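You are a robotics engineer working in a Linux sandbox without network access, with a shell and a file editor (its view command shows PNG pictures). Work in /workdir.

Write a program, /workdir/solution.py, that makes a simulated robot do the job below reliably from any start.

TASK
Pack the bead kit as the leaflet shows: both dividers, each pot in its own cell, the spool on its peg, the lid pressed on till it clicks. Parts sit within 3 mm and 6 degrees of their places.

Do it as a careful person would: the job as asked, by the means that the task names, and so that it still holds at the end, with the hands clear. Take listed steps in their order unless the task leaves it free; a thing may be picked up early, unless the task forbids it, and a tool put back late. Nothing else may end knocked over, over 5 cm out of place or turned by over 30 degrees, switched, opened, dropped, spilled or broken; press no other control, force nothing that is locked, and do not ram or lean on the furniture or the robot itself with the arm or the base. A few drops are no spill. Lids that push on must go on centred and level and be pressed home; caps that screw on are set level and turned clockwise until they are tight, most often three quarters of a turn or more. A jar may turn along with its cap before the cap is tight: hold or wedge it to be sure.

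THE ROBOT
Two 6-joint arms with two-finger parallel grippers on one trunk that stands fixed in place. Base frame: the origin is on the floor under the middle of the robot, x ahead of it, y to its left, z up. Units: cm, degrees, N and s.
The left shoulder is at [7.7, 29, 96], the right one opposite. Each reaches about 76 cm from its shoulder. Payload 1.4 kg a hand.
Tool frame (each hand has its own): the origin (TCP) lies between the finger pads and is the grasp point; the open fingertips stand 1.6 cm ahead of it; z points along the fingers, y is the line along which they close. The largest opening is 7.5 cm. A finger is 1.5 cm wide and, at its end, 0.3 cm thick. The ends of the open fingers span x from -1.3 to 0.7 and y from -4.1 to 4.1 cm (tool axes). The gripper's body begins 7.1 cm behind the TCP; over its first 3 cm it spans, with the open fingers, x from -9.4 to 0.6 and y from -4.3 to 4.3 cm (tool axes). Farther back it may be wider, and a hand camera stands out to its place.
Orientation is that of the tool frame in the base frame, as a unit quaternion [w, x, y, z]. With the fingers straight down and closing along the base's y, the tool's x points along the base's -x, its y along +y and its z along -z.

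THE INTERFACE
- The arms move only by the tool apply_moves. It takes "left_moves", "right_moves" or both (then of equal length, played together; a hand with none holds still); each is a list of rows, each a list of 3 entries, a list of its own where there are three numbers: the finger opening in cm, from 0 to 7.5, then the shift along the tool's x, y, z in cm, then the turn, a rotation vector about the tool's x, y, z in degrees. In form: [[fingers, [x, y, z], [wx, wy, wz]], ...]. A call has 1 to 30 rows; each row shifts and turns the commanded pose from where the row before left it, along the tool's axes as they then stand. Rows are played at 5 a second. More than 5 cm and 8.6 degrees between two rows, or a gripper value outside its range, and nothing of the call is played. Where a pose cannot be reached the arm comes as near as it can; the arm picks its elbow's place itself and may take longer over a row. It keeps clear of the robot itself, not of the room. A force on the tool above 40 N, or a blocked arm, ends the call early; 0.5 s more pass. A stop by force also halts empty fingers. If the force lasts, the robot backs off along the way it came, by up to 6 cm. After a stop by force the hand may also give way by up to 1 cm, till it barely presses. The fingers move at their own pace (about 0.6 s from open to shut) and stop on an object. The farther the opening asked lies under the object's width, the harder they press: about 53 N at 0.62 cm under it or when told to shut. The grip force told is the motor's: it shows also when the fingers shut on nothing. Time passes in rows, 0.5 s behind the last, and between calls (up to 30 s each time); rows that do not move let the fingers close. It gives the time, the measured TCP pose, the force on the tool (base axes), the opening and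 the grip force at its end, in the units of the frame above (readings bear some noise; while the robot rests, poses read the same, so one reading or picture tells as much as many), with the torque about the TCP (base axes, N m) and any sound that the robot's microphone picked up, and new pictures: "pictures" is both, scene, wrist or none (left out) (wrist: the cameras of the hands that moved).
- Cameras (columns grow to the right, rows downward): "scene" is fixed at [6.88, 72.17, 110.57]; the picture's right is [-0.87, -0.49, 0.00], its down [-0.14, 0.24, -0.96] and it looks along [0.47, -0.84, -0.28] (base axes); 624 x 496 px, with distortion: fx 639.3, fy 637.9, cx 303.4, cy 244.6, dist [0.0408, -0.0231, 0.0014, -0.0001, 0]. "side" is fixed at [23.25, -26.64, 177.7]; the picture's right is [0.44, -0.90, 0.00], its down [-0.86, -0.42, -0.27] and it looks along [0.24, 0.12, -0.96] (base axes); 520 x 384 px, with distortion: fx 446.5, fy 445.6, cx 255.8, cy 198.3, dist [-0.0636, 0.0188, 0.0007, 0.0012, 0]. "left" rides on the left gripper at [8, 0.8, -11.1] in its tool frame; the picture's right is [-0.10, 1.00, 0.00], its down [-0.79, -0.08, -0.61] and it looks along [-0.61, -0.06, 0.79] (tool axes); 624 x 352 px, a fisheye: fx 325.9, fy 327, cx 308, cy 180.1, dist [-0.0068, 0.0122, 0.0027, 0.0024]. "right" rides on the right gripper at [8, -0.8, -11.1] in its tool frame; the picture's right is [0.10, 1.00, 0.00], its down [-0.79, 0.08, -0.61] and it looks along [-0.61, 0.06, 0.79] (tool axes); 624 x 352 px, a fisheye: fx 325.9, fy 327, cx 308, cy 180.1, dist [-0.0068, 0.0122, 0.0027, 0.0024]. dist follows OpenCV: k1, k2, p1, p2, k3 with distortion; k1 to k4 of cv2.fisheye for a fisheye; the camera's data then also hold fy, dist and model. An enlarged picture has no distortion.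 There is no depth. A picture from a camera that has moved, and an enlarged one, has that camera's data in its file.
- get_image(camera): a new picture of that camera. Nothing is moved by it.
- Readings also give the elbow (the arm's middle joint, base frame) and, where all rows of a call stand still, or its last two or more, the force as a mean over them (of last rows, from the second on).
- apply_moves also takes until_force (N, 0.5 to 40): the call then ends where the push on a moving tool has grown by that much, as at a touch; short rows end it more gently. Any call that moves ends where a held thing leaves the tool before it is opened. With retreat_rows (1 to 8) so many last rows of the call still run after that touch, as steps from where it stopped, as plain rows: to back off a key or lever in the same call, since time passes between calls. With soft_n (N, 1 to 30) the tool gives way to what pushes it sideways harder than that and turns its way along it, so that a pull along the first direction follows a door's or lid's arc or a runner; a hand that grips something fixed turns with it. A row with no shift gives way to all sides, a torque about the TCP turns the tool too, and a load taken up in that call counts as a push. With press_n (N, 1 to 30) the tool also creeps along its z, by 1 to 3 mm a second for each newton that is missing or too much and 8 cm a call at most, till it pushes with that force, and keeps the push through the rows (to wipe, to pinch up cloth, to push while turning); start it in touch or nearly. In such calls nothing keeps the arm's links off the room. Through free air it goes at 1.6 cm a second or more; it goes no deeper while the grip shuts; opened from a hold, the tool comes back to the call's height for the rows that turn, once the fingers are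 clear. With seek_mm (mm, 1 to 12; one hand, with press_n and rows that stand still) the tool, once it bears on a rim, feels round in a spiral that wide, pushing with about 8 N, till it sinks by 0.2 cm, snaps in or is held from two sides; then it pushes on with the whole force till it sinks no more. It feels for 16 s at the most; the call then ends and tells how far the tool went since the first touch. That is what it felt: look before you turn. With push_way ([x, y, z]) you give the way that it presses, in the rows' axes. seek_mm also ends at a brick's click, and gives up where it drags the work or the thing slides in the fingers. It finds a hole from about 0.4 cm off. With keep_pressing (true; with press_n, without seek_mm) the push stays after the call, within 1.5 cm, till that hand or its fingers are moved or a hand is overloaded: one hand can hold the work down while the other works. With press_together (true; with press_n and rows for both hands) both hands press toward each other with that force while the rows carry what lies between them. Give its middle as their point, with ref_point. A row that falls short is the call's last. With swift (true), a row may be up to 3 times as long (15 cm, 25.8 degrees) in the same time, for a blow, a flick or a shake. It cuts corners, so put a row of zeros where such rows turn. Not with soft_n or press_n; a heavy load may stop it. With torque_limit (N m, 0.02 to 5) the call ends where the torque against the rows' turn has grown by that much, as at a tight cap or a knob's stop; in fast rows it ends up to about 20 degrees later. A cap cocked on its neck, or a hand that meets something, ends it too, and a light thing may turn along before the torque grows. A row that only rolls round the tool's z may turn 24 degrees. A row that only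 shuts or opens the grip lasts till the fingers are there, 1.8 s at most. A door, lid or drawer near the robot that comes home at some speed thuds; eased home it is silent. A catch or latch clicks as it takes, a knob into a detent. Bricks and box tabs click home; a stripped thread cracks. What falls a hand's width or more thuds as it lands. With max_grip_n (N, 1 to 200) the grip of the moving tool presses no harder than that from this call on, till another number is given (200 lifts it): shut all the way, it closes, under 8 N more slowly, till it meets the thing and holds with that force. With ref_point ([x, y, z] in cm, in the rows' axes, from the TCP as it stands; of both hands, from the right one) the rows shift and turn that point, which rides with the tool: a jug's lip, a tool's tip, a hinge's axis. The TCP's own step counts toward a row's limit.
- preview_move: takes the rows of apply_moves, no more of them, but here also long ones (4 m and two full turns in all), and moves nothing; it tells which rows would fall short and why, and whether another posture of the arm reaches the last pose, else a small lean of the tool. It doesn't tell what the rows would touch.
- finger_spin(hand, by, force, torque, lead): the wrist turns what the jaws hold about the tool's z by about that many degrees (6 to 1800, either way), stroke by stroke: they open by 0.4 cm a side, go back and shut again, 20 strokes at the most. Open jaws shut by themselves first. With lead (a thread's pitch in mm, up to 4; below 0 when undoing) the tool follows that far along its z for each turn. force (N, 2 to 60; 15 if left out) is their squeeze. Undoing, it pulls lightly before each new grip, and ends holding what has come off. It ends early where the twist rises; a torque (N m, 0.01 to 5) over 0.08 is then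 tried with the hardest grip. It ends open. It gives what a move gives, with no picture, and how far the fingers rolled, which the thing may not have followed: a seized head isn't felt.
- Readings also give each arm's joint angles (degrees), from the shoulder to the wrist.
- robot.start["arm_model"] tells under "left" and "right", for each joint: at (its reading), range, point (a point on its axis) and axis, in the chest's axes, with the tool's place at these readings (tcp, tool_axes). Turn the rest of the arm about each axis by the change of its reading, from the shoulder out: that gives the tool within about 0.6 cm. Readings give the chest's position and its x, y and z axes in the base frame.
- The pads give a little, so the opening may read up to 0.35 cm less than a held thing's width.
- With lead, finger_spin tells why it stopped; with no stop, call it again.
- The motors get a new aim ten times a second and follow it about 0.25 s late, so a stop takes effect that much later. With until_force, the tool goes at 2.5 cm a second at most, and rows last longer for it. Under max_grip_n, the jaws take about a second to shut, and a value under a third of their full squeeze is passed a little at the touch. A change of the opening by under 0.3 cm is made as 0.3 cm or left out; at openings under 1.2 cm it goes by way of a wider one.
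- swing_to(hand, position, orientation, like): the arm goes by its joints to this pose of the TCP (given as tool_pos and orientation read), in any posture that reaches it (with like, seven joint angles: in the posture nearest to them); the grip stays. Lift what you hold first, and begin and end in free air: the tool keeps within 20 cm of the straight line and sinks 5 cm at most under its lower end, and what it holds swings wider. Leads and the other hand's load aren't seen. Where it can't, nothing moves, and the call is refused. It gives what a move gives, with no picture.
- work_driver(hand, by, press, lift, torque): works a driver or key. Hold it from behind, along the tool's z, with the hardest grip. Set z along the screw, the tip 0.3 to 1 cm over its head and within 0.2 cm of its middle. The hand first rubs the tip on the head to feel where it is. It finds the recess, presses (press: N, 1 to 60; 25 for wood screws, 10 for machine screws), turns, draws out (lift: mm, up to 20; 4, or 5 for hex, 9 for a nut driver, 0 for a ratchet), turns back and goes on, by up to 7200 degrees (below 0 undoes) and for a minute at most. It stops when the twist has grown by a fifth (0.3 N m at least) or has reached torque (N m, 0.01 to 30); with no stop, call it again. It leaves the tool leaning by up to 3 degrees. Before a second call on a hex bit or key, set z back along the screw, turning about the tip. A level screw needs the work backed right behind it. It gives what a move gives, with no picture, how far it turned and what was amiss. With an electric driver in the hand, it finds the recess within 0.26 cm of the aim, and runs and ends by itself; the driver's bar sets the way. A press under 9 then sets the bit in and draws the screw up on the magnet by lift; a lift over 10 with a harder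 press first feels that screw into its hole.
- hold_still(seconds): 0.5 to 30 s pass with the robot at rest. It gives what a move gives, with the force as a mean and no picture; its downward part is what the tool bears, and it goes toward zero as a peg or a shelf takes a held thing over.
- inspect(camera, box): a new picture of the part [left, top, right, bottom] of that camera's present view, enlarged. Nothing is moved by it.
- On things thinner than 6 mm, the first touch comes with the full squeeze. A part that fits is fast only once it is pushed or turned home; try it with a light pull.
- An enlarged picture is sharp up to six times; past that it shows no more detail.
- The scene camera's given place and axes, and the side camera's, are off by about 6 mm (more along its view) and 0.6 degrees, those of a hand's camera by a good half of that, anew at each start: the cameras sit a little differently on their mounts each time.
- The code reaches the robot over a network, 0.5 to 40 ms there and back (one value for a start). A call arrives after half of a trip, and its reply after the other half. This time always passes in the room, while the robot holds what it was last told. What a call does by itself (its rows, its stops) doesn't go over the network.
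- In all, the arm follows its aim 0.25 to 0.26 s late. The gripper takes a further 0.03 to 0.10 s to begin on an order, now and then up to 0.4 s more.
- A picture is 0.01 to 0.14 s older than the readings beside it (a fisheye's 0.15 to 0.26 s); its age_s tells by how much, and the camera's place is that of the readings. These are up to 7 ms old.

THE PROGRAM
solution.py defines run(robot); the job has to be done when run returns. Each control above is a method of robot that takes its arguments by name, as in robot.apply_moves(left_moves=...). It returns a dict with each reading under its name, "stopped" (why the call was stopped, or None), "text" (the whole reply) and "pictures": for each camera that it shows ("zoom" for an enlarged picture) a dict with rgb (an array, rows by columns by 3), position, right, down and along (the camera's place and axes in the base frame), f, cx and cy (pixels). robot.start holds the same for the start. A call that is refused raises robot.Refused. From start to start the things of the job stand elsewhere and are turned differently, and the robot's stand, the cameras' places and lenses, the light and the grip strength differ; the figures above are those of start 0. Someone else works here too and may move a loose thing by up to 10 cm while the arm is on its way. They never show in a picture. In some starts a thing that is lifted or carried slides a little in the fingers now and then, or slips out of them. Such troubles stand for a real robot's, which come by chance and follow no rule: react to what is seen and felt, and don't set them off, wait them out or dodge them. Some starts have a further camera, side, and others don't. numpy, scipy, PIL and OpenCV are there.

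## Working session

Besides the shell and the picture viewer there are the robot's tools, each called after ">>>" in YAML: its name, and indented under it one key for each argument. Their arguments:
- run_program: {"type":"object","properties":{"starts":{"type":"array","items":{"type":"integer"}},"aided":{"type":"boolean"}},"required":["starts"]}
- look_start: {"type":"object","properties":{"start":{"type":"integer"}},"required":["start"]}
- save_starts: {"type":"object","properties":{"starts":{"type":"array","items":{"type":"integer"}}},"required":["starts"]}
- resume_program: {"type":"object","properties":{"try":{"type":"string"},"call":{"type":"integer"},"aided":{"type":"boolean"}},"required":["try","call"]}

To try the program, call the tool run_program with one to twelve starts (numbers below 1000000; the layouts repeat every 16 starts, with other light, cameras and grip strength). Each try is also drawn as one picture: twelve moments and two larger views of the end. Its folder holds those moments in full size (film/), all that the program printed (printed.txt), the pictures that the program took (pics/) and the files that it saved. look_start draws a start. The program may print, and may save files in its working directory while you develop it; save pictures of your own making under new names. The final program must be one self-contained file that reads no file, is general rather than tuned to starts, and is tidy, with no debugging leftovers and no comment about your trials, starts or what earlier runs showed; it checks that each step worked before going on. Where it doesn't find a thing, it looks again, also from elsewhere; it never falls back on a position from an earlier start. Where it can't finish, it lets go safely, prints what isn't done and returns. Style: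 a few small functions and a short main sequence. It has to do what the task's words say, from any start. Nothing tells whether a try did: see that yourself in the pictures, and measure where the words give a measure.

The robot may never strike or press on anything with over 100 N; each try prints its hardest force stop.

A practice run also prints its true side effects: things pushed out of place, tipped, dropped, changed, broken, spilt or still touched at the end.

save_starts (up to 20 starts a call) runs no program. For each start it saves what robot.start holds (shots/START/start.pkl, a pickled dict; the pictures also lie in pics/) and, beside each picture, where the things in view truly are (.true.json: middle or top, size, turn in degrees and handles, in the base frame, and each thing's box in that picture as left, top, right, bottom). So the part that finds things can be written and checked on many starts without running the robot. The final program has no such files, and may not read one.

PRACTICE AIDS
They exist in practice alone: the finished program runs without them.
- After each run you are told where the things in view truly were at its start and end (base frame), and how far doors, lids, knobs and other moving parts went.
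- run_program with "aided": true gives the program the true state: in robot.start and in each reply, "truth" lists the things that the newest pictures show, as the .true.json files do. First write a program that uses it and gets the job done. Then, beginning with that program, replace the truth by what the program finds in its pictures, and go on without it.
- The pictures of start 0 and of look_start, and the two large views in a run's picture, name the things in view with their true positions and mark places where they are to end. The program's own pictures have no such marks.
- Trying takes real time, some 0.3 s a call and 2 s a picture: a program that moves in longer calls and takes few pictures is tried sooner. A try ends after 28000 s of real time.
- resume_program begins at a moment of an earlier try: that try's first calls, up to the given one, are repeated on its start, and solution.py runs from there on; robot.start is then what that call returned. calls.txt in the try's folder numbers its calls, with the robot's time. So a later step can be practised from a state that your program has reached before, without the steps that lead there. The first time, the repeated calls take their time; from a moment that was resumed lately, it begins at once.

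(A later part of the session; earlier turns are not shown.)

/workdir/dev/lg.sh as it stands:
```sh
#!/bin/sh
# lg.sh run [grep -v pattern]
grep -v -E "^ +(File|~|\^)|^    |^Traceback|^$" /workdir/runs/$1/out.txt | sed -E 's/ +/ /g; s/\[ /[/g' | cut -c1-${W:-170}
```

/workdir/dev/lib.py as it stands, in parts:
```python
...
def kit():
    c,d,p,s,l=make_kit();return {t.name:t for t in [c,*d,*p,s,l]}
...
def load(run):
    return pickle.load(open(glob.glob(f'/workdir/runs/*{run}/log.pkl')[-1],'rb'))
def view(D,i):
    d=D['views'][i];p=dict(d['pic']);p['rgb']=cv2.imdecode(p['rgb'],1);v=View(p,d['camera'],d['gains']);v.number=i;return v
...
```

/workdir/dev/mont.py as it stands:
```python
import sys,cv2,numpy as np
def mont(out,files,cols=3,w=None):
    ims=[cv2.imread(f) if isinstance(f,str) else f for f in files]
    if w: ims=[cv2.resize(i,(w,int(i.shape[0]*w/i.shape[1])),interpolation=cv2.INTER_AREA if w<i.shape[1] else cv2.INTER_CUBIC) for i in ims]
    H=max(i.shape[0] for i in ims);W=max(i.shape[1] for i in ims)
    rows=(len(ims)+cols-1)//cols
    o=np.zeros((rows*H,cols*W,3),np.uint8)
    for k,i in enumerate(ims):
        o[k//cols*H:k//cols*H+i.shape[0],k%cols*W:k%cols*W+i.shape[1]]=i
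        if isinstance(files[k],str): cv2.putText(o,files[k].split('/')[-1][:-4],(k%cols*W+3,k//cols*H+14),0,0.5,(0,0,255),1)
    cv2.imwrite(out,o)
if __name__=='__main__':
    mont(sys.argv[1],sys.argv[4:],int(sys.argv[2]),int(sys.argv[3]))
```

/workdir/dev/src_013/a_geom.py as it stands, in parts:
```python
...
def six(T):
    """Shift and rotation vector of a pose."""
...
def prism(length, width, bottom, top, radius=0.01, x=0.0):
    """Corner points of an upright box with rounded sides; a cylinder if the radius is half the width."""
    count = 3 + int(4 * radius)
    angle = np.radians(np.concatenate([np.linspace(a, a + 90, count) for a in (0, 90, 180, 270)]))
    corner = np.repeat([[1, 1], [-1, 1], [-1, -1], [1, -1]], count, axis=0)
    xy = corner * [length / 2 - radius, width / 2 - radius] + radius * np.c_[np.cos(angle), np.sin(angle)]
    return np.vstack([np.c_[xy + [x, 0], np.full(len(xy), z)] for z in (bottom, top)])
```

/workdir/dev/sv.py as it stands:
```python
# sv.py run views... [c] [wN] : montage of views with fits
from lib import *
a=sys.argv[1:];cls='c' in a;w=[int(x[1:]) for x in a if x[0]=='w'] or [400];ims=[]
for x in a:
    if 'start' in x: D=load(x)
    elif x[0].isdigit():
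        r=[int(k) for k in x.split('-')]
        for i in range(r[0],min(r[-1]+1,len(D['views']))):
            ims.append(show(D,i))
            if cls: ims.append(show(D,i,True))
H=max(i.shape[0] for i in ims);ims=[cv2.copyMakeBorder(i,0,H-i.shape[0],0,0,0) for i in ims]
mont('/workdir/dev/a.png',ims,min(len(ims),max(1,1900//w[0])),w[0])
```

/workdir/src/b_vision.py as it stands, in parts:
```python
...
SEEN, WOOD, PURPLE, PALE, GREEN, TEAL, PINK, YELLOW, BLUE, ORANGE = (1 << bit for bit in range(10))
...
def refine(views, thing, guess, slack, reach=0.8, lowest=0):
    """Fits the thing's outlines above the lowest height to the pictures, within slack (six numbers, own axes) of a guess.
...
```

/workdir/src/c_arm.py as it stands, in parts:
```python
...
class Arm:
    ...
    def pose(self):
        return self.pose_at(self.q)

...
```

View /workdir/dev/a.png

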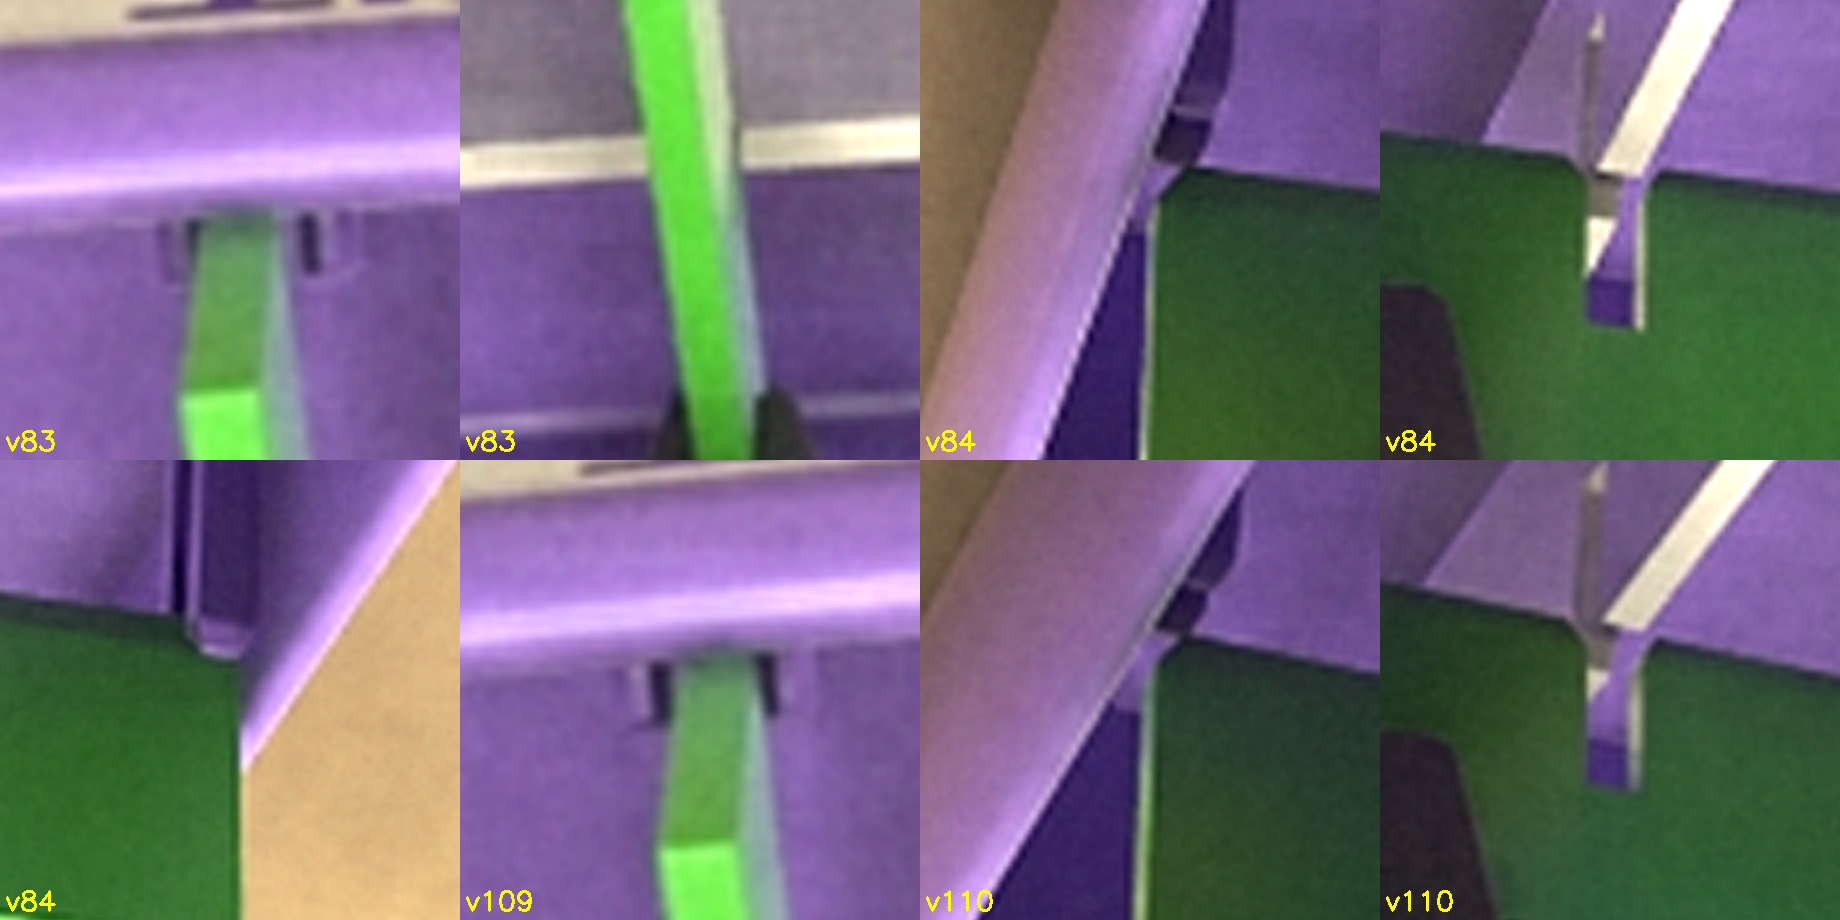

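```bash
cd /workdir/dev; cat > y1.py <<'EOF'
# replay held-divider fits: y, roll, yaw relative to the nominal grip, with variants
from lib import *
import copy
for run in sys.argv[1:]:
    D=load(run);K=kit()
    for name in ('long divider','short divider'):
        F=[f for f in D['fits'] if f['name']==name and len(f['views'])==2]
        F=list(zip(F[::2],F[1::2]))
        if not F: continue
        H0=inv(F[0][0]['camera'])@F[0][0]['guess'];t=K[name];t2=copy.copy(t);c=t.shapes[0][0]
        t2.shapes=t.shapes+[(c,SEEN,prism(t.size[0],0.3,2.4,2.4))]
        out=[]
        for a,b in F[:12]:
            V=[view(D,f['view']) for f in(a,b)]
            for v,f in zip(V,(a,b)): v.camera=f['camera']
            N=a['camera']@H0;d=six(inv(N)@a['T']);G=N@pose(d[0],0,d[2],0,d[4],0);row=[]
            for th,sl in((t,(0.5,0.2,0.3,0.2,4,1)),(t2,(0.5,0.2,0.3,0.2,4,1)),(t2,(0.5,0.05,0.3,0.03,4,0.2))):
                T,s=refine(V,th,G,sl,0.7,a['args'][2]);e=six(inv(G)@T);row+=[e[1],e[3],e[5],s]
            out.append(row)
        out=np.array(out);print(run,name,len(out));print('  mean',out.mean(0));print('  std ',out.std(0))
EOF
python3 y1.py 015_start38 015_start19 & python3 y1.py 015_start17 015_start21 > /tmp/b.txt; wait; cat /tmp/b.txt
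```

```text
015_start38 long divider 7
  mean [-0.02 -0.02 -0.02  0.90 -0.02 -0.02 -0.02  0.73 -0.02 -0.00 -0.01  0.73]
  std  [ 0.00  0.03  0.03  0.07  0.00  0.02  0.03  0.05  0.00  0.00  0.03  0.05]
015_start38 short divider 12
  mean [-0.08 -0.14 -0.72  0.74 -0.04 -0.08 -0.23  0.72 -0.04 -0.00 -0.12  0.73]
  std  [ 0.03  0.05  0.55  0.03  0.01  0.02  0.12  0.02  0.01  0.00  0.06  0.02]
015_start19 long divider 9
  mean [-0.02  0.14  0.16  0.94 -0.02  0.12  0.15  0.78 -0.02  0.00  0.13  0.77]
  std  [ 0.01  0.12  0.03  0.03  0.00  0.10  0.03  0.03  0.00  0.00  0.03  0.04]
015_start19 short divider 6
  mean [-0.02  0.01  0.19  0.88 -0.02  0.02  0.19  0.75 -0.02  0.00  0.08  0.75]
  std  [ 0.01  0.02  0.15  0.05  0.00  0.02  0.10  0.03  0.00  0.00  0.04  0.02]
015_start17 long divider 8
  mean [-0.01  0.08 -0.13  0.92 -0.01  0.07 -0.14  0.74 -0.01  0.00 -0.13  0.74]
  std  [ 0.00  0.08  0.02  0.06  0.00  0.07  0.01  0.03  0.00  0.00  0.01  0.04]
015_start17 short divider 8
  mean [-0.02 -0.05 -0.19  0.83 -0.02 -0.03 -0.17  0.76 -0.01 -0.00 -0.10  0.76]
  std  [ 0.01  0.06  0.07  0.07  0.00  0.03  0.05  0.04  0.00  0.00  0.04  0.04]
015_start21 long divider 8
  mean [-0.01  0.16 -0.25  0.93 -0.01  0.13 -0.27  0.73 -0.01  0.00 -0.18  0.73]
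  std  [ 0.01  0.12  0.03  0.02  0.01  0.10  0.03  0.02  0.00  0.00  0.03  0.02]
015_start21 short divider 6
  mean [-0.03  0.00 -0.41  0.87 -0.03  0.02 -0.33  0.73 -0.02  0.00 -0.12  0.73]
  std  [ 0.01  0.04  0.23  0.03  0.00  0.03  0.09  0.03  0.00  0.00  0.04  0.02]
```

```bash
cd /workdir/dev; python3 sv.py 015_start38 41 43 58 c w470 2>&1 | tail -3; cp a.png b.png; python3 sv.py 015_start21 41 c w470; python3 -c "
import cv2,numpy as np
a=cv2.imread('b.png');b=cv2.imread('a.png');h=b.shape[0];a[-h:,-b.shape[1]:]=b;cv2.imwrite('a.png',a)"
```

```text
(no output)
```

View /workdir/dev/a.png

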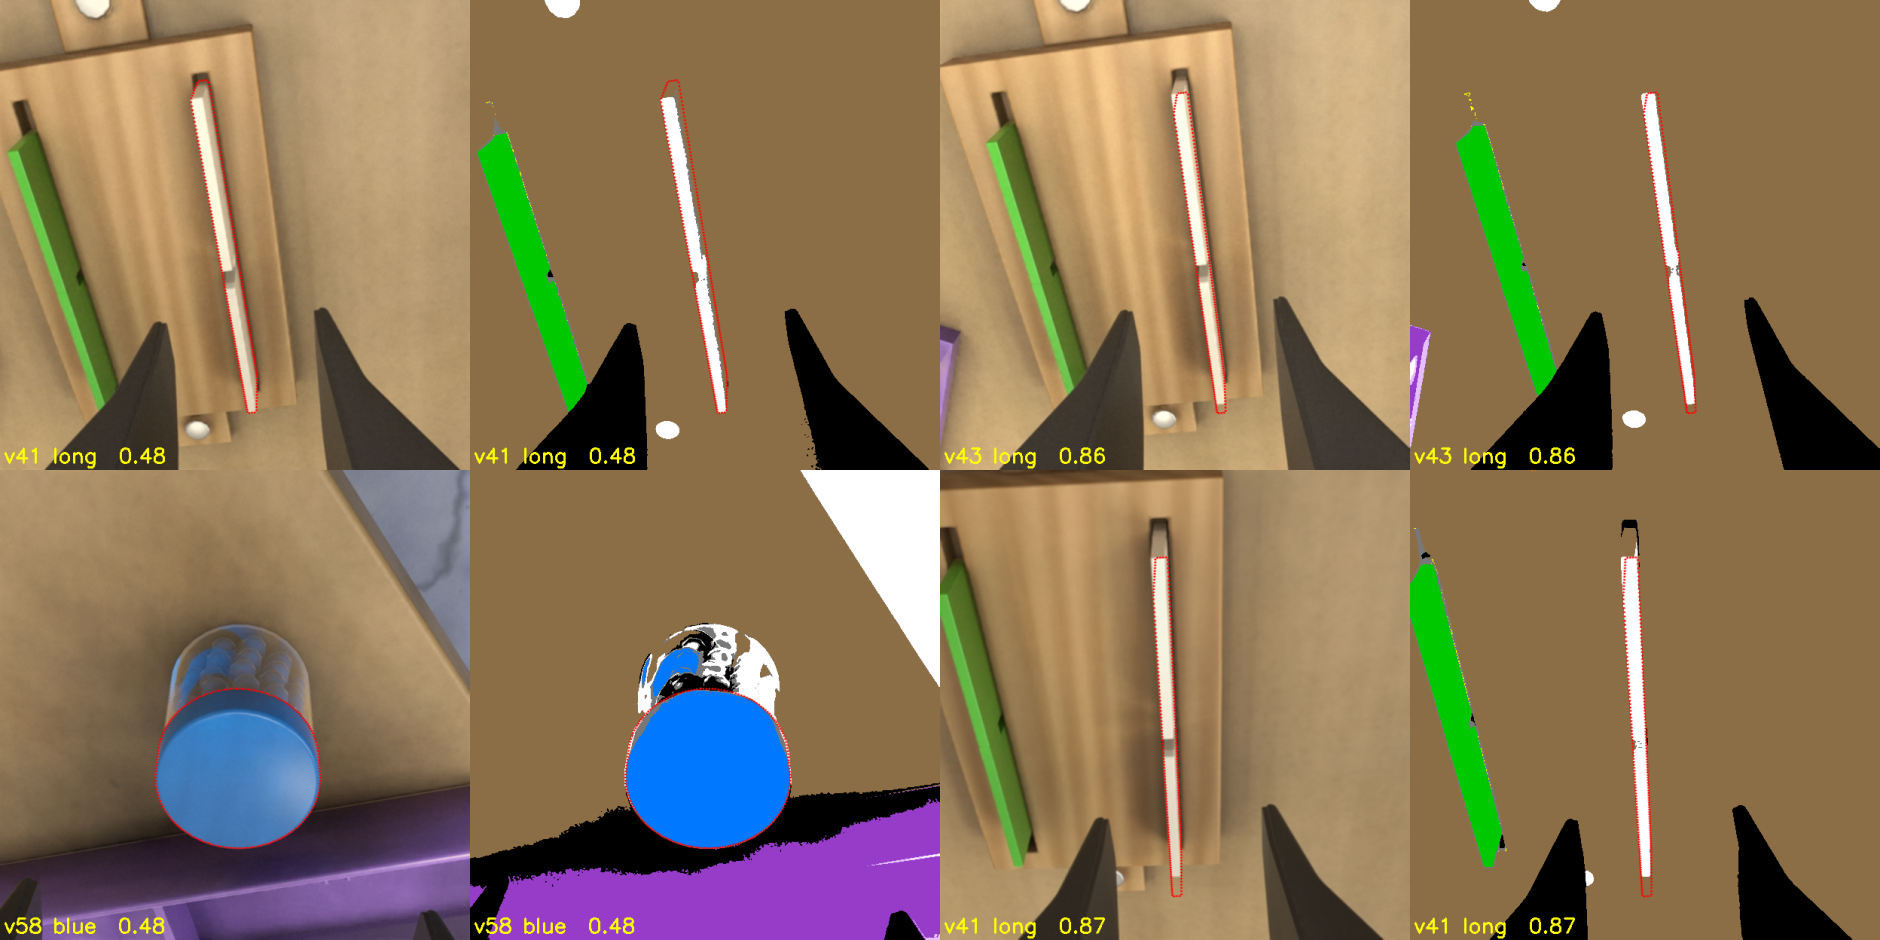

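```bash
cd /workdir; for r in 19 17 21; do echo == $r; W=150 dev/lg.sh 015_start$r | grep -E "sight |CHECK|!!|set down|find |offsets|tips" | awk '/sight/{n=NF; printf "[%s %s %s/%s] ", $3,$5,$(n-2),$n; next} /find/{printf "(%s %s) ", $5, $NF; next} /CHECK/{next} {print}' ; echo; done; W=150 dev/lg.sh 015_start19 | grep -v " case left\| case right" | sed -n '/SNAP pack pink/,$p' | cut -d' ' -f2,4-
```

```text
== 19
 58 c24 v7 tips 20 [8.24 0.57 -11.11 -28.54 -31.44 91.76]
 74 c31 v9 tips 20 [8.22 -0.62 -10.39 -30.62 -27.75 81.16]
 118 c51 v19 offsets [2.13 -0.38 1.22 -2.22 -0.11 -1.49 -3.78 0.70 0.52 5.65 -1.09 -0.37 -0.36] rms 0.69 max 2.26
 124 c54 v21 offsets [2.15 -0.26 1.14 -2.27 -0.08 -1.18 -4.02 0.88 0.51 5.55 -1.32 -0.92 -0.41] rms 0.73 max 2.22
(case 0.56) (lid 0.40) (spool 0.49) (orange 0.60) (blue 0.56) (yellow 0.63) (pink 0.65) (short 0.47) (long 0.62) [v28 case 0.68/0.94]  207 c86 v28 set down [-0.05 -0.07 0.07 0.19 0.25 0.05]
 246 c111 v38 offsets [2.15 -0.16 1.09 -2.27 -0.00 -0.95 -3.97 0.86 0.67 5.36 -1.26 -1.13 -0.47] rms 0.67 max 2.14
 254 c115 v40 offsets [2.25 -0.19 0.98 -2.13 0.01 -0.86 -4.04 0.65 0.94 5.31 -1.33 -1.21 -0.40] rms 0.68 max 2.13
[v41 long 0.82/0.55] [v60 case 0.57/0.87]  347 c179 v60 set down [-0.05 0.04 -0.07 0.10 0.18 0.03]
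[v61 short 0.81/0.87] [v74 pink 0.93/0.85] [v95 yellow 0.94/1.00] [v120 blue 0.89/0.88] [v159 pink 0.88/0.87] [v174 orange 0.92/0.92] [v191 yellow 0.91/0.83] [v210 spool 0.66/0.82] [v227 lid 0.43/0.54] [v228 lid 0.43/0.57] [v229 lid 0.44/0.56]  932 c647 v229 set down [0.01 -0.02 -0.85 0.07 -0.43 -0.07]
[v230 lid 0.73/0.66] 
== 17
 55 c23 v7 tips 20 [7.69 0.83 -10.75 -28.50 -31.35 91.82]
 71 c30 v9 tips 20 [7.99 -0.81 -11.15 -30.65 -27.71 81.16]
 114 c51 v19 offsets [-0.95 -0.36 0.40 -1.30 1.21 -0.20 1.16 0.25 -1.49 -2.56 -0.50 -3.19 0.20] rms 0.57 max 1.55
 122 c55 v21 offsets [-0.86 -0.43 0.64 -1.46 1.18 -0.37 1.21 -0.09 -0.85 -2.93 -0.47 -2.90 0.15] rms 0.57 max 1.64
(case 0.56) (lid 0.51) (spool 0.45) (orange 0.46) (blue 0.54) (yellow 0.59) (pink 0.47) (short 0.38) (long 0.34) [v28 case 0.66/0.97] [v29 case 0.37/0.00] [v30 case 0.58/0.99] [v31 case 0.63/0.98]  203 c95 v31 set down [-0.39 -0.37 -0.14 -0.63 0.55 0.34]
 255 c122 v41 offsets [-0.85 0.03 0.45 -1.68 1.21 0.12 1.11 0.24 -0.38 -3.77 -0.48 -3.45 -0.21] rms 0.69 max 2.03
 264 c126 v43 offsets [-0.84 0.15 0.40 -1.76 1.22 0.31 1.01 0.32 -0.31 -3.85 -0.54 -3.77 -0.27] rms 0.71 max 2.03
[v44 long 0.77/0.96] [v61 spool 0.60/0.76]  364 c187 v61 set down [0.19 -0.12 0.37 -0.07 -0.22 -0.05]
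[v62 case 0.64/0.75]  396 c204 v62 set down [-0.24 -0.11 0.08 -0.51 0.30 0.02]
[v63 short 0.68/0.77] [v80 pink 0.73/0.92]  485 c268 v80 set down [-0.02 -0.09 0.09 0.19 0.34 -0.35]
[v81 pink 0.92/0.96] [v96 yellow 0.87/0.88] [v113 blue 0.83/0.96] [v132 orange 0.94/0.97] [v153 spool 0.64/0.76] [v164 lid 0.69/0.64] 
== 21
 52 c23 v7 tips 20 [8.07 0.45 -11.15 -28.38 -31.35 91.81]
 68 c30 v9 tips 20 [8.22 -0.87 -10.72 -30.47 -27.73 81.10]
 111 c50 v19 offsets [-0.20 -0.79 2.31 1.44 -0.68 -1.31 -0.21 0.99 0.09 4.71 1.41 -0.90 -0.26] rms 0.83 max 2.13
 118 c53 v21 offsets [0.25 -0.61 2.11 1.36 -0.63 -0.27 -0.67 0.76 0.67 4.61 1.43 -1.96 -0.32] rms 0.95 max 3.52
(case 0.53) (lid 0.49) (spool 0.44) (orange 0.55) (blue 0.62) (yellow 0.58) (pink 0.58) (short 0.59) (long 0.73) [v28 case 0.63/0.97]  197 c84 v28 set down [-0.13 0.18 -0.58 0.27 0.77 0.15]
 237 c107 v38 offsets [0.40 -0.56 1.99 1.44 -0.52 -0.31 -0.61 0.48 1.08 4.47 1.52 -1.67 -0.29] rms 0.89 max 3.23
 244 c110 v40 offsets [0.56 -0.60 1.91 1.54 -0.50 0.05 -0.68 0.38 1.11 4.63 1.58 -1.93 -0.22] rms 0.92 max 3.45
[v41 long 0.74/0.87] [v58 case 0.70/0.99]  333 c170 v58 set down [-0.29 0.09 -0.75 0.32 0.63 0.02]
[v59 short 0.93/0.93] [v72 pink 0.85/0.87] [v73 pink 0.02/0.00] [v74 pink 0.88/0.94] [v75 pink 0.82/0.86] [v90 yellow 0.90/0.98] [v113 blue 0.84/0.92] [v128 orange 0.71/0.99]  620 c380 v128 set down [-0.55 0.29 0.01 0.60 1.39 -0.09]
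[v129 orange 0.92/0.96] [v142 yellow 0.88/0.88] [v157 spool 0.71/0.78]  760 c476 v157 set down [-0.34 -0.37 -0.23 -0.89 0.59 0.19]
[v158 spool 0.57/0.95] [v171 lid 0.51/0.61]  858 c532 v171 set down [-0.01 0.12 -0.09 0.64 -0.37 -0.05]
[v172 lid 0.74/0.61] 
400 v73 SNAP pack pink pot
400 v73 plan pink pot 2.77 ('right', array([42.63, -0.62, 121.68]), 'pitch', 0)
418 v74 sight pink pot [43.26 -20.44 73.39 -0.02 0.02 14.21] moved [-0.64 -0.54 -0.20] score 0.93 support 0.85
423 v74 gripped 3.56 [-0.13 0.01 -0.06 0.06 -0.38 0.08] q [18.40 44.92 86.35 42.23 91.28 1.29]
426 v74 SNAP set_in 
436 v76 SEEN pink pot [0.54 0.07 4.70 0.61 -0.60 -104.94] change [-0.21 0.00 0.10 -0.19 -0.23 -0.00] support 0.83
440 v76 AIM [-1.86 0.19 0.23] away [-0.06 -0.15 -2.66 -0.14 0.19 -0.23] q [48.12 52.18 59.12 61.62 91.41 -76.22]
445 v78 SEEN pink pot [0.19 -0.05 2.85 0.17 -0.30 -105.01] change [0.00 -0.01 0.01 -0.07 -0.09 -0.00] support 0.83
445 v78 AIM [-0.68 0.12 -0.01] away [0.17 0.10 -0.35 0.12 -0.28 0.01] q [48.01 53.28 62.30 57.91 91.32 -76.11]
446 v80 SEEN pink pot [-0.15 -0.04 2.83 -0.57 0.23 -105.02] change [0.00 -0.00 -0.00 -0.07 -0.03 0.00] support 0.82
446 v80 AIM [0.01 0.12 -0.02] away [-0.08 -0.14 -0.33 -0.47 0.25 0.02] q [48.01 53.28 62.30 57.28 91.32 -76.11]
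448 v82 SEEN pink pot [0.64 -0.09 1.43 1.24 -1.41 -104.95] change [0.01 0.00 -0.01 -0.01 -0.08 -0.00] support 0.95
448 v82 AIM [-2.59 0.18 0.05] away [0.51 0.40 -1.43 0.93 -1.33 -0.04] q [48.01 54.98 62.82 57.28 91.32 -76.11]
454 v84 SEEN pink pot [-0.02 0.12 0.57 -0.11 0.25 -105.11] change [-0.00 -0.01 -0.00 0.02 0.00 -0.00] support 0.91
454 v84 AIM [-0.46 -0.32 -0.11] away [-0.10 0.07 -0.57 -0.07 0.22 0.11] q [48.09 55.25 63.93 53.86 91.73 -75.98]
458 v86 SEEN pink pot [0.30 -0.03 0.15 0.19 -0.41 -105.07] change [-0.00 0.01 0.00 0.02 0.01 0.00] support 0.87
458 v86 AIM [-0.73 0.03 -0.07] away [0.23 0.20 -0.15 0.12 -0.37 0.07] q [48.09 55.25 64.93 53.45 91.49 -75.98]
462 v88 SEEN pink pot [-0.25 -0.01 0.28 -0.67 0.18 -105.05] change [0.00 0.01 -0.00 0.04 -0.05 0.00] support 0.93
462 v88 AIM [0.23 0.06 -0.05] away [-0.17 -0.19 -0.28 -0.56 0.22 0.05] q [48.09 55.25 64.93 52.73 91.49 -75.98]
463 v90 SEEN pink pot [-0.12 -0.02 0.28 -0.45 -0.06 -105.03] change [0.01 -0.00 -0.00 -0.02 -0.08 0.00] support 0.95
463 v90 AIM [-0.05 0.07 -0.03] away [-0.06 -0.10 -0.28 -0.39 -0.01 0.03] q [48.09 55.25 64.93 53.00 91.49 -75.98]
465 v92 SEEN pink pot [0.08 -0.02 -0.01 -0.17 -0.34 -105.03] change [0.00 -0.00 -0.00 -0.03 -0.01 0.00] support 0.93
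478 v94 CHECK pink pot [0.02 -0.00 0.02 0.00 0.00 0.00] 0.98
478 v94 SNAP pack yellow pot
478 v94 plan yellow pot 1.70 ('right', array([39.14, -4.37, 46.28]), 'pitch', 0)
485 v95 sight yellow pot [39.62 -27.26 73.44 -0.04 -0.02 1.38] moved [-0.88 -0.36 -0.15] score 0.94 support 1.00
491 v95 gripped 3.59 [-0.03 -0.05 0.09 -0.10 -0.08 -0.06] q [8.47 35.78 102.30 35.09 91.46 4.33]
494 v95 SNAP set_in 
503 v97 SEEN yellow pot [0.00 -0.09 5.11 0.10 -0.04 -179.84] change [-0.18 0.02 0.16 0.10 0.29 -0.00] support 0.81
506 v97 AIM [-2.27 -0.30 0.07] away [-0.10 0.08 -2.77 -0.08 -0.03 -0.07] q [42.22 47.72 66.82 58.29 91.14 -6.88]
509 v99 SEEN yellow pot [0.10 0.13 3.02 -0.36 0.20 179.79] change [-0.02 0.01 0.00 0.08 0.26 -0.00] support 0.82
509 v99 AIM [-0.60 -0.44 -0.21] away [-0.03 0.16 -0.52 0.08 -0.25 0.21] q [42.34 48.82 70.12 53.82 91.16 -6.62]
513 v101 SEEN yellow pot [-0.08 0.06 2.86 0.01 0.56 179.77] change [-0.03 0.00 0.01 0.03 0.27 -0.00] support 0.76
513 v101 AIM [-0.15 -0.19 -0.22] away [-0.10 -0.02 -0.36 -0.25 -0.26 0.23] q [42.34 48.82 70.12 53.11 90.88 -6.62]
515 v103 SEEN yellow pot [0.35 -0.02 1.96 -2.02 0.71 179.79] change [-0.00 -0.01 0.01 -0.12 -0.02 0.00] support 0.79
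515 v103 AIM [-2.53 -0.13 -0.19] away [0.25 0.24 -1.97 0.62 -1.22 0.19] q [42.34 50.21 70.53 53.11 90.88 -6.62]
517 v105 SEEN yellow pot [-0.13 0.15 0.31 0.61 -0.32 179.81] change [-0.00 -0.00 -0.01 -0.10 0.07 -0.00] support 0.79
517 v105 AIM [-0.02 -0.39 -0.18] away [-0.20 0.01 -0.31 -0.14 0.42 0.19] q [42.47 50.48 73.59 47.78 91.20 -6.57]
520 v107 SEEN yellow pot [0.23 -0.08 0.08 -0.27 0.54 179.90] change [-0.01 -0.01 0.01 -0.05 0.05 0.00] support 0.79
520 v107 AIM [-0.52 0.09 -0.10] away [0.21 0.12 -0.08 -0.12 -0.37 0.10] q [42.47 50.48 74.10 47.79 90.64 -6.57]
522 v109 SEEN yellow pot [-0.26 0.01 0.06 0.85 0.28 179.91] change [-0.00 -0.01 -0.01 -0.03 0.09 0.00] support 0.77
522 v109 AIM [0.41 0.05 -0.10] away [-0.19 -0.18 -0.06 -0.52 0.25 0.10] q [42.47 50.48 74.10 47.23 90.64 -6.57]
524 v111 SEEN yellow pot [-0.04 -0.02 0.03 0.35 0.33 179.94] change [0.00 -0.00 0.00 -0.05 -0.05 0.00] support 0.79
524 v111 AIM [0.03 0.06 -0.06] away [-0.01 -0.04 -0.03 -0.30 0.00 0.06] q [42.47 50.48 74.10 47.51 90.64 -6.57]
528 v113 SEEN yellow pot [-0.10 -0.06 0.39 0.45 0.36 179.96] change [-0.02 0.00 0.00 0.07 0.17 0.00] support 0.74
528 v113 AIM [-0.21 0.18 -0.05] away [-0.03 -0.12 -0.39 -0.37 0.03 0.04] q [42.49 50.14 73.83 47.88 90.70 -6.68]
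531 v115 SEEN yellow pot [-0.19 0.04 0.42 0.81 -0.19 179.93] change [0.01 0.01 -0.01 -0.09 -0.03 0.00] support 0.75
531 v115 AIM [-0.07 -0.05 -0.07] away [-0.16 -0.11 -0.42 -0.29 0.44 0.07] q [42.49 50.14 73.83 47.59 90.90 -6.68]
533 v117 SEEN yellow pot [-0.09 0.01 0.04 0.09 -0.11 179.93] change [0.00 -0.00 0.00 -0.02 -0.01 0.00] support 0.78
547 v119 CHECK pink pot [0.04 -0.01 0.02 -0.00 0.02 0.00] 0.97
547 v119 CHECK yellow pot [-0.15 -0.00 0.01 0.01 -0.01 -0.00] 0.97
547 v119 SNAP pack blue pot
547 v119 plan blue pot 3.30 ('right', array([39.24, 2.27, 1.43]), 'pitch', 10)
556 v120 sight blue pot [51.67 -26.27 73.38 -0.14 -0.10 1.40] moved [-0.63 -0.77 -0.21] score 0.89 support 0.88
561 v120 gripped 3.59 [0.06 0.05 -0.21 -0.06 0.11 -0.05] q [8.65 50.73 74.76 37.42 92.09 4.40]
564 v120 SNAP set_in 
573 v122 SEEN blue pot [0.76 -0.36 4.98 -1.64 0.17 135.09] change [-0.21 0.01 0.20 0.05 0.56 0.00] support 0.79
577 v122 AIM [-1.93 -0.17 -0.09] away [-0.08 0.01 -2.51 -0.06 0.03 0.12] q [46.81 48.21 66.16 50.65 98.30 42.22]
578 v124 SEEN blue pot [-0.49 0.04 3.71 1.35 0.45 134.93] change [0.01 -0.00 -0.02 -0.05 0.11 0.00] support 0.81
578 v124 AIM [-0.05 -0.04 -0.06] away [-0.37 -0.33 -1.22 -0.75 0.82 0.07] q [47.00 48.70 68.49 46.60 98.41 42.31]
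581 v126 SEEN blue pot [-0.27 0.02 3.16 1.02 0.43 135.06] change [-0.01 0.00 -0.00 -0.00 0.14 0.00] support 0.79
581 v126 AIM [-0.01 0.01 0.07] away [-0.20 -0.18 -0.66 -0.63 0.59 -0.07] q [47.00 48.68 69.59 45.59 98.37 42.32]
583 v128 SEEN blue pot [0.23 -0.02 2.05 -0.81 -0.31 135.08] change [-0.00 -0.01 -0.00 -0.08 0.00 0.00] support 0.77
583 v128 AIM [-2.37 0.04 0.08] away [0.18 0.16 -2.05 0.48 -0.48 -0.09] q [47.00 50.18 69.59 45.59 98.37 42.32]
589 v130 SEEN blue pot [0.10 -0.05 0.04 -0.03 -0.22 135.07] change [0.02 -0.00 -0.02 -0.05 -0.04 0.00] support 0.77
589 v130 AIM [-0.25 0.14 0.05] away [0.11 0.04 -0.04 0.17 0.05 -0.07] q [47.02 51.21 72.19 41.40 98.40 42.22]
591 v132 SEEN blue pot [-0.02 -0.15 0.14 0.01 0.17 135.10] change [-0.00 -0.00 -0.00 -0.05 0.03 0.00] support 0.79
591 v132 AIM [-0.10 0.42 0.04] away [0.10 -0.12 -0.14 -0.13 -0.05 -0.10] q [46.88 51.20 72.01 41.41 98.09 42.20]
594 v134 SEEN blue pot [-0.41 0.08 0.66 1.28 -0.21 135.04] change [-0.00 -0.01 0.01 -0.08 -0.07 0.00] support 0.86
594 v134 AIM [0.19 -0.13 0.07] away [-0.34 -0.24 -0.66 -0.25 0.98 -0.05] q [46.88 50.70 72.01 41.45 98.67 42.20]
596 v136 SEEN blue pot [-0.15 0.04 0.19 0.60 -0.45 135.09] change [-0.00 0.00 -0.00 0.00 0.03 0.00] support 0.82
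596 v136 AIM [0.13 -0.06 0.10] away [-0.13 -0.08 -0.19 0.14 0.57 -0.09] q [46.88 51.30 72.01 41.11 98.67 42.20]
596 v138 SEEN blue pot [-0.15 0.05 0.18 0.57 -0.53 135.08] change [0.01 -0.01 -0.01 -0.06 0.00 0.00] support 0.79
596 v138 AIM [0.14 -0.09 0.10] away [-0.14 -0.08 -0.18 0.20 0.58 -0.09] q [46.88 51.30 72.01 41.11 98.67 42.20]
599 v140 SEEN blue pot [-0.23 0.05 0.17 0.62 -0.50 135.07] change [-0.01 0.00 0.01 -0.05 0.02 0.00] support 0.80
599 v140 AIM [0.30 -0.07 0.08] away [-0.19 -0.14 -0.17 0.16 0.61 -0.07] q [46.88 51.32 72.01 41.11 98.67 42.20]
601 v142 SEEN blue pot [-0.06 0.02 0.05 -0.07 -0.66 135.09] change [-0.01 0.00 -0.00 0.02 0.02 0.00] support 0.78
601 v142 AIM [0.09 -0.02 0.09] away [-0.06 -0.03 -0.05 0.50 0.16 -0.09] q [46.88 51.68 72.01 41.45 98.67 42.20]
605 v144 SEEN blue pot [0.22 -0.17 0.16 -0.39 0.52 135.06] change [-0.02 0.01 0.02 0.13 0.15 0.00] support 0.83
605 v144 AIM [-0.61 0.42 -0.00] away [0.28 0.04 -0.16 -0.25 -0.45 -0.06] q [46.61 50.78 72.77 41.17 97.90 42.12]
608 v146 SEEN blue pot [0.22 0.08 0.18 0.30 -0.10 134.96] change [0.02 -0.00 -0.02 -0.05 -0.06 0.00] support 0.83
608 v146 AIM [-0.61 -0.25 -0.01] away [0.10 0.22 -0.18 -0.02 0.25 0.05] q [46.61 50.39 73.23 40.53 98.39 42.12]
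614 v148 SEEN blue pot [-0.31 -0.01 0.40 1.14 0.61 134.96] change [-0.10 -0.02 0.08 -0.21 0.22 -0.00] support 0.78
614 v148 AIM [0.22 0.08 -0.05] away [-0.20 -0.23 -0.40 -0.80 0.62 0.03] q [46.61 50.39 73.23 39.79 98.03 42.12]
616 v150 SEEN blue pot [-0.14 0.05 0.32 0.81 0.40 134.97] change [0.09 -0.00 -0.09 0.01 -0.13 0.00] support 0.80
616 v150 AIM [-0.02 -0.11 -0.02] away [-0.13 -0.07 -0.32 -0.55 0.46 0.03] q [46.61 50.39 73.23 40.00 98.03 42.12]
618 v152 SEEN blue pot [-0.14 0.05 0.09 1.04 0.38 134.95] change [0.00 0.00 0.01 -0.03 -0.10 -0.00] support 0.75
618 v152 AIM [0.19 -0.11 -0.03] away [-0.13 -0.07 -0.09 -0.60 0.63 0.05] q [46.61 50.43 73.95 39.23 98.03 42.12]
623 v154 SEEN blue pot [-0.05 0.03 0.07 0.73 0.31 134.94] change [-0.01 0.01 0.00 0.08 -0.01 -0.00] support 0.82
623 v154 AIM [0.03 -0.09 -0.05] away [-0.06 -0.01 -0.07 -0.45 0.42 0.06] q [46.61 50.43 73.95 39.53 98.03 42.12]
625 v156 SEEN blue pot [-0.06 0.04 0.07 0.56 0.20 134.95] change [0.01 0.00 0.00 -0.01 -0.03 0.00] support 0.80
640 v158 CHECK pink pot [0.14 0.31 0.03 -0.01 0.00 0.00] 0.91
640 v158 CHECK yellow pot [-0.20 -0.05 0.02 -0.00 -0.00 0.00] 0.92
640 v158 CHECK blue pot [-0.07 0.03 0.02 0.02 -0.00 0.00] 0.86
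640 v158 SNAP pack pink pot
640 v158 plan pink pot 5.31 ('right', array([42.79, -0.87, 1.27]), 'pitch', 10)
651 v159 sight pink pot [42.99 -1.24 73.90 -0.01 -0.10 2.05] moved [0.07 -0.07 -0.07] score 0.88 support 0.87
656 v159 gripped 3.56 [0.04 0.12 0.10 0.15 0.04 0.30] q [40.92 52.02 70.23 42.41 96.98 35.32]
659 v159 SNAP set_in 
664 v161 SEEN pink pot [-0.03 -0.37 5.03 -0.41 0.74 135.26] change [-0.11 0.01 0.13 0.09 0.47 -0.00] support 0.76
667 v161 AIM [-1.78 -0.11 -0.04] away [-0.03 0.03 -2.24 0.15 -0.12 0.06] q [41.36 49.18 64.38 51.26 97.76 37.10]
669 v163 SEEN pink pot [-0.33 0.07 3.11 1.04 0.14 134.90] change [0.00 -0.01 -0.02 -0.07 0.07 -0.00] support 0.86
669 v163 AIM [0.15 -0.07 -0.09] away [-0.28 -0.19 -0.61 -0.42 0.70 0.10] q [41.43 49.45 67.60 46.66 97.78 37.20]
671 v165 SEEN pink pot [0.13 0.01 1.93 -0.59 -0.33 134.91] change [0.01 -0.01 -0.01 -0.06 -0.05 -0.00] support 0.82
671 v165 AIM [-2.03 -0.07 -0.08] away [0.09 0.09 -1.93 0.43 -0.32 0.09] q [41.43 50.81 68.11 46.21 97.78 37.20]
678 v167 SEEN pink pot [0.46 -0.14 0.02 -1.09 -0.05 135.10] change [-0.01 0.00 -0.00 -0.02 0.07 0.00] support 0.76
678 v167 AIM [-0.93 0.21 0.07] away [0.42 0.23 -0.02 0.38 -0.77 -0.10] q [41.33 51.66 70.72 42.83 97.39 37.02]
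683 v169 SEEN pink pot [-0.36 0.11 0.71 2.03 -0.35 134.86] change [0.01 0.00 -0.01 -0.09 -0.72 -0.00] support 0.90
683 v169 AIM [0.05 -0.15 -0.10] away [-0.33 -0.19 -0.71 -0.39 1.57 0.12] q [41.44 51.10 70.30 42.19 97.78 37.11]
685 v171 SEEN pink pot [-0.06 0.11 0.09 1.60 -0.99 134.86] change [0.05 -0.00 0.01 -0.01 -0.61 -0.00] support 0.84
701 v173 CHECK yellow pot [-0.17 -0.05 0.00 -0.01 0.02 -0.00] 0.95
701 v173 CHECK blue pot [-0.06 0.04 0.02 0.01 0.00 0.00] 0.88
701 v173 CHECK pink pot [-0.11 0.15 0.02 -0.02 0.02 -0.00] 0.89
701 v173 SNAP pack orange pot
701 v173 plan orange pot 2.02 ('right', array([36.05, -1.65, 1.13]), 'pitch', 0)
708 v174 sight orange pot [41.06 -41.59 73.50 -0.06 -0.01 -14.39] moved [-0.64 -0.49 -0.09] score 0.92 support 0.92
714 v174 gripped 3.56 [0.34 -0.14 0.17 -0.04 0.44 0.06] q [-13.58 41.62 91.31 39.70 91.40 -2.08]
716 v174 SNAP set_in 
727 v176 SEEN orange pot [0.44 0.02 4.97 -1.05 -0.41 135.06] change [-0.32 -0.01 0.21 -0.28 0.55 -0.00] support 0.91
730 v176 AIM [-2.48 -0.18 -0.14] away [0.10 0.16 -2.44 0.26 -0.14 0.14] q [43.41 44.14 73.81 54.67 91.50 39.62]
732 v178 SEEN orange pot [-0.52 -0.01 3.43 1.24 0.29 134.98] change [-0.01 -0.02 -0.00 -0.30 0.20 0.00] support 0.96
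732 v178 AIM [0.12 0.17 -0.02] away [-0.35 -0.38 -0.94 -0.60 0.80 0.01] q [43.45 44.89 76.01 50.08 91.30 39.58]
734 v180 SEEN orange pot [0.29 -0.12 1.64 -1.58 -0.72 135.06] change [0.01 -0.00 -0.00 -0.17 -0.05 -0.00] support 0.83
734 v180 AIM [-2.19 0.24 0.07] away [0.29 0.13 -1.64 1.01 -0.91 -0.07] q [43.45 47.13 76.73 49.43 91.30 39.58]
738 v182 SEEN orange pot [0.17 -0.07 0.14 -0.20 -0.28 134.97] change [0.00 -0.02 -0.01 -0.19 0.03 -0.00] support 0.92
738 v182 AIM [-0.48 0.12 -0.03] away [0.17 0.08 -0.14 0.27 -0.06 0.03] q [43.27 47.23 79.82 44.93 91.10 39.50]
742 v184 SEEN orange pot [0.06 -0.05 0.09 0.04 -0.14 134.93] change [-0.00 -0.01 -0.00 -0.03 0.06 0.00] support 0.93
742 v184 AIM [-0.21 0.09 -0.08] away [0.07 0.01 -0.09 0.09 0.08 0.07] q [43.27 47.23 79.82 44.52 91.10 39.50]
744 v186 SEEN orange pot [-0.02 -0.05 0.08 0.23 0.01 134.94] change [-0.01 0.00 0.01 0.03 0.08 -0.00] support 0.94
744 v186 AIM [-0.06 0.12 -0.07] away [0.02 -0.05 -0.08 -0.08 0.17 0.06] q [43.27 47.23 79.82 44.27 91.10 39.50]
746 v188 SEEN orange pot [-0.05 -0.03 0.06 0.31 -0.04 134.93] change [0.01 -0.00 -0.01 -0.03 -0.04 -0.00] support 0.95
761 v190 CHECK yellow pot [-0.09 0.31 0.03 -0.01 -0.00 0.00] 0.92
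761 v190 CHECK blue pot [-0.07 0.01 0.03 0.03 -0.01 0.00] 0.83
761 v190 CHECK pink pot [-0.12 0.12 0.03 -0.01 -0.00 0.00] 0.89
761 v190 CHECK orange pot [-0.05 -0.08 0.03 -0.00 0.00 -0.00] 0.98
761 v190 SNAP pack yellow pot
761 v190 plan yellow pot 3.77 ('right', array([39.20, -4.54, 1.01]), 'pitch', 0)
772 v191 sight yellow pot [39.62 -4.89 73.81 0.04 0.00 0.86] moved [0.12 -0.20 -0.23] score 0.91 support 0.83
777 v191 gripped 3.59 [0.08 -0.03 0.26 0.32 0.21 -0.03] q [37.47 49.60 75.62 47.49 91.13 33.81]
779 v191 SNAP set_in 
784 v193 SEEN yellow pot [-0.05 -0.32 5.07 -0.25 0.36 133.93] change [-0.15 0.01 0.09 -0.07 0.33 0.00] support 0.83
788 v193 AIM [-1.97 -0.32 -0.01] away [-0.22 -0.01 -2.72 -0.15 0.19 0.00] q [37.79 45.30 70.81 56.41 91.39 32.78]
790 v195 SEEN yellow pot [0.17 0.10 2.78 0.18 -0.51 135.09] change [-0.02 -0.00 0.02 -0.00 0.20 0.00] support 0.93
790 v195 AIM [-0.52 -0.34 0.09] away [0.04 0.19 -0.28 0.30 0.30 -0.09] q [38.13 46.30 74.73 51.51 91.97 32.98]
793 v197 SEEN yellow pot [-0.02 -0.04 2.77 0.27 0.12 135.05] change [-0.01 -0.00 0.00 0.04 0.19 -0.00] support 0.90
793 v197 AIM [-0.22 0.11 0.05] away [0.02 -0.04 -0.27 -0.17 0.15 -0.05] q [38.13 46.30 74.73 51.19 91.66 32.98]
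795 v199 SEEN yellow pot [0.22 -0.09 1.87 -0.93 -0.29 135.06] change [0.01 0.01 -0.00 -0.04 -0.17 0.00] support 0.87
795 v199 AIM [-2.27 0.11 0.06] away [0.22 0.10 -1.87 0.51 -0.57 -0.06] q [38.13 47.73 74.73 50.89 91.66 32.98]
800 v201 SEEN yellow pot [0.09 -0.09 0.02 -0.15 0.05 135.06] change [-0.02 -0.01 0.02 0.10 0.17 0.00] support 0.75
800 v201 AIM [-0.21 0.18 0.06] away [0.13 0.01 -0.02 0.02 -0.12 -0.06] q [38.04 48.90 76.80 46.80 91.59 33.11]
803 v203 SEEN yellow pot [-0.35 0.17 0.26 0.96 -0.37 134.90] change [0.02 -0.00 -0.03 -0.10 -0.09 0.00] support 0.80
803 v203 AIM [0.41 -0.25 -0.09] away [-0.36 -0.14 -0.26 -0.05 0.80 0.09] q [38.09 48.57 76.91 46.49 92.01 33.29]
807 v205 SEEN yellow pot [-0.28 0.04 0.33 0.66 -0.18 134.92] change [0.02 -0.00 -0.02 -0.10 -0.15 0.00] support 0.81
807 v205 AIM [0.17 0.04 -0.08] away [-0.22 -0.17 -0.33 -0.09 0.53 0.08] q [38.09 48.57 76.91 46.85 91.68 33.29]
809 v207 SEEN yellow pot [-0.10 0.05 0.03 -0.09 -0.21 134.92] change [-0.02 -0.01 0.02 0.01 0.11 0.00] support 0.77
824 v209 CHECK blue pot [-0.08 0.02 0.04 0.02 -0.02 0.00] 0.83
824 v209 CHECK pink pot [-0.12 0.13 0.04 -0.01 0.00 0.00] 0.92
824 v209 CHECK orange pot [-0.05 -0.08 0.03 -0.01 -0.00 -0.00] 0.97
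824 v209 CHECK yellow pot [-0.15 0.02 0.03 -0.01 -0.00 0.00] 0.86
824 v209 SNAP pack spool
824 v209 plan spool 4.64 ('right', array([44.61, 4.43, 47.06]), 'pitch', 20)
831 v210 sight spool [32.56 -36.33 73.94 -0.67 -0.27 -14.84] moved [-1.14 -0.43 0.35] score 0.66 support 0.82
837 v210 gripped 4.42 [-0.23 -0.10 -0.02 0.09 -0.04 -0.09] q [-8.53 9.01 143.62 0.19 92.61 3.22]
840 v210 SNAP set_in 
851 v212 SEEN spool [0.82 -0.47 4.74 2.02 0.29 -179.88] change [-0.08 -0.02 0.03 -0.16 0.56 0.00] support 0.73
855 v212 AIM [-2.08 0.05 0.02] away [0.16 0.12 -2.15 0.33 -0.61 -0.03] q [44.88 51.35 62.00 39.63 88.99 -4.38]
860 v214 SEEN spool [0.00 0.02 2.93 0.01 0.08 -179.95] change [-0.00 -0.01 -0.01 -0.05 0.18 0.00] support 0.76
860 v214 AIM [-0.37 -0.03 0.06] away [-0.01 0.01 -0.43 0.04 0.03 -0.05] q [44.94 51.66 65.58 34.86 89.08 -4.42]
862 v216 SEEN spool [-0.05 0.04 2.81 -0.19 0.18 -179.97] change [-0.01 0.01 0.00 -0.02 0.05 0.00] support 0.79
862 v216 AIM [-0.14 -0.07 0.06] away [-0.06 -0.01 -0.31 -0.01 0.17 -0.03] q [44.94 51.66 65.90 34.37 89.08 -4.42]
864 v218 SEEN spool [-0.00 0.02 1.94 0.45 0.25 -179.88] change [0.04 -0.01 -0.02 -0.02 -0.15 -0.00] support 0.83
870 v220 SEEN spool [-0.16 -0.04 -0.02 -0.33 0.26 -179.84] change [-0.04 0.01 0.01 -0.08 0.05 -0.00] support 0.86
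873 v222 SEEN spool [-0.14 -0.03 -0.03 -0.62 0.42 -179.85] change [0.02 -0.00 -0.01 -0.04 -0.01 -0.00] support 0.87
876 v224 SEEN spool [-0.02 -0.03 0.01 0.48 0.25 -179.99] change [-0.01 -0.01 0.01 -0.06 -0.02 0.00] support 0.84
891 v226 CHECK blue pot [-0.07 0.02 0.03 0.01 -0.02 -0.00] 0.86
891 v226 CHECK pink pot [-0.11 0.12 0.03 -0.02 -0.01 -0.00] 0.89
891 v226 CHECK orange pot [-0.05 -0.08 0.02 -0.01 -0.00 -0.00] 0.96
891 v226 CHECK yellow pot [-0.15 0.01 0.02 -0.01 -0.00 0.00] 0.91
891 v226 CHECK spool [0.03 -0.01 0.00 0.04 -0.02 -0.00] 0.78
891 v226 SNAP pack lid
891 v226 plan lid 8 None
891 v226 plan lid 33.24 ('left', array([40.50, -17.00, 180.00]), 'pitch', 40)
903 v227 sight lid [62.82 8.67 73.57 -0.09 -0.07 -84.97] moved [0.62 -0.73 -0.02] score 0.43 support 0.54
908 v227 gripped 0.00 [1.60 0.42 0.80 -0.31 2.22 0.39] q [22.23 60.71 58.81 23.39 108.97 24.01]
911 v227 plan lid 33.72 ('left', array([40.50, -17.00, 180.00]), 'pitch', 40)
912 v228 sight lid [64.39 10.80 73.67 -0.08 -0.09 -88.45] moved [1.57 2.13 0.10] score 0.43 support 0.57
912 v228 plan lid 33.86 ('left', array([40.50, -17.00, 180.00]), 'pitch', 40)
914 v229 sight lid [64.45 11.03 73.68 -0.12 -0.14 -88.50] moved [0.06 0.23 0.01] score 0.44 support 0.56
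919 v229 gripped 6.34 [-0.64 -0.20 -0.24 0.18 -0.86 -0.03] q [18.40 62.75 58.70 22.90 103.82 18.47]
932 v229 set down [0.01 -0.02 -0.85 0.07 -0.43 -0.07]
938 v229 plan lid 1.21 ('right', array([41.80, 0.47, 46.81]), 'pitch', 10)
955 v230 sight lid [40.45 -17.06 73.38 0.07 -0.05 0.58] moved [-0.01 -0.07 -0.23] score 0.73 support 0.66
960 v230 gripped 1.33 [0.18 0.01 0.06 0.01 0.48 0.06] q [23.95 31.78 105.89 25.46 94.72 20.19]
963 v230 SNAP put_on 
963 v230 end
```

```bash
cd /workdir/dev; python3 sv.py 015_start19 227 228 229 230 015_start17 164 015_start21 171 w620 2>&1 | tail -3
```

```text
(no output)
```

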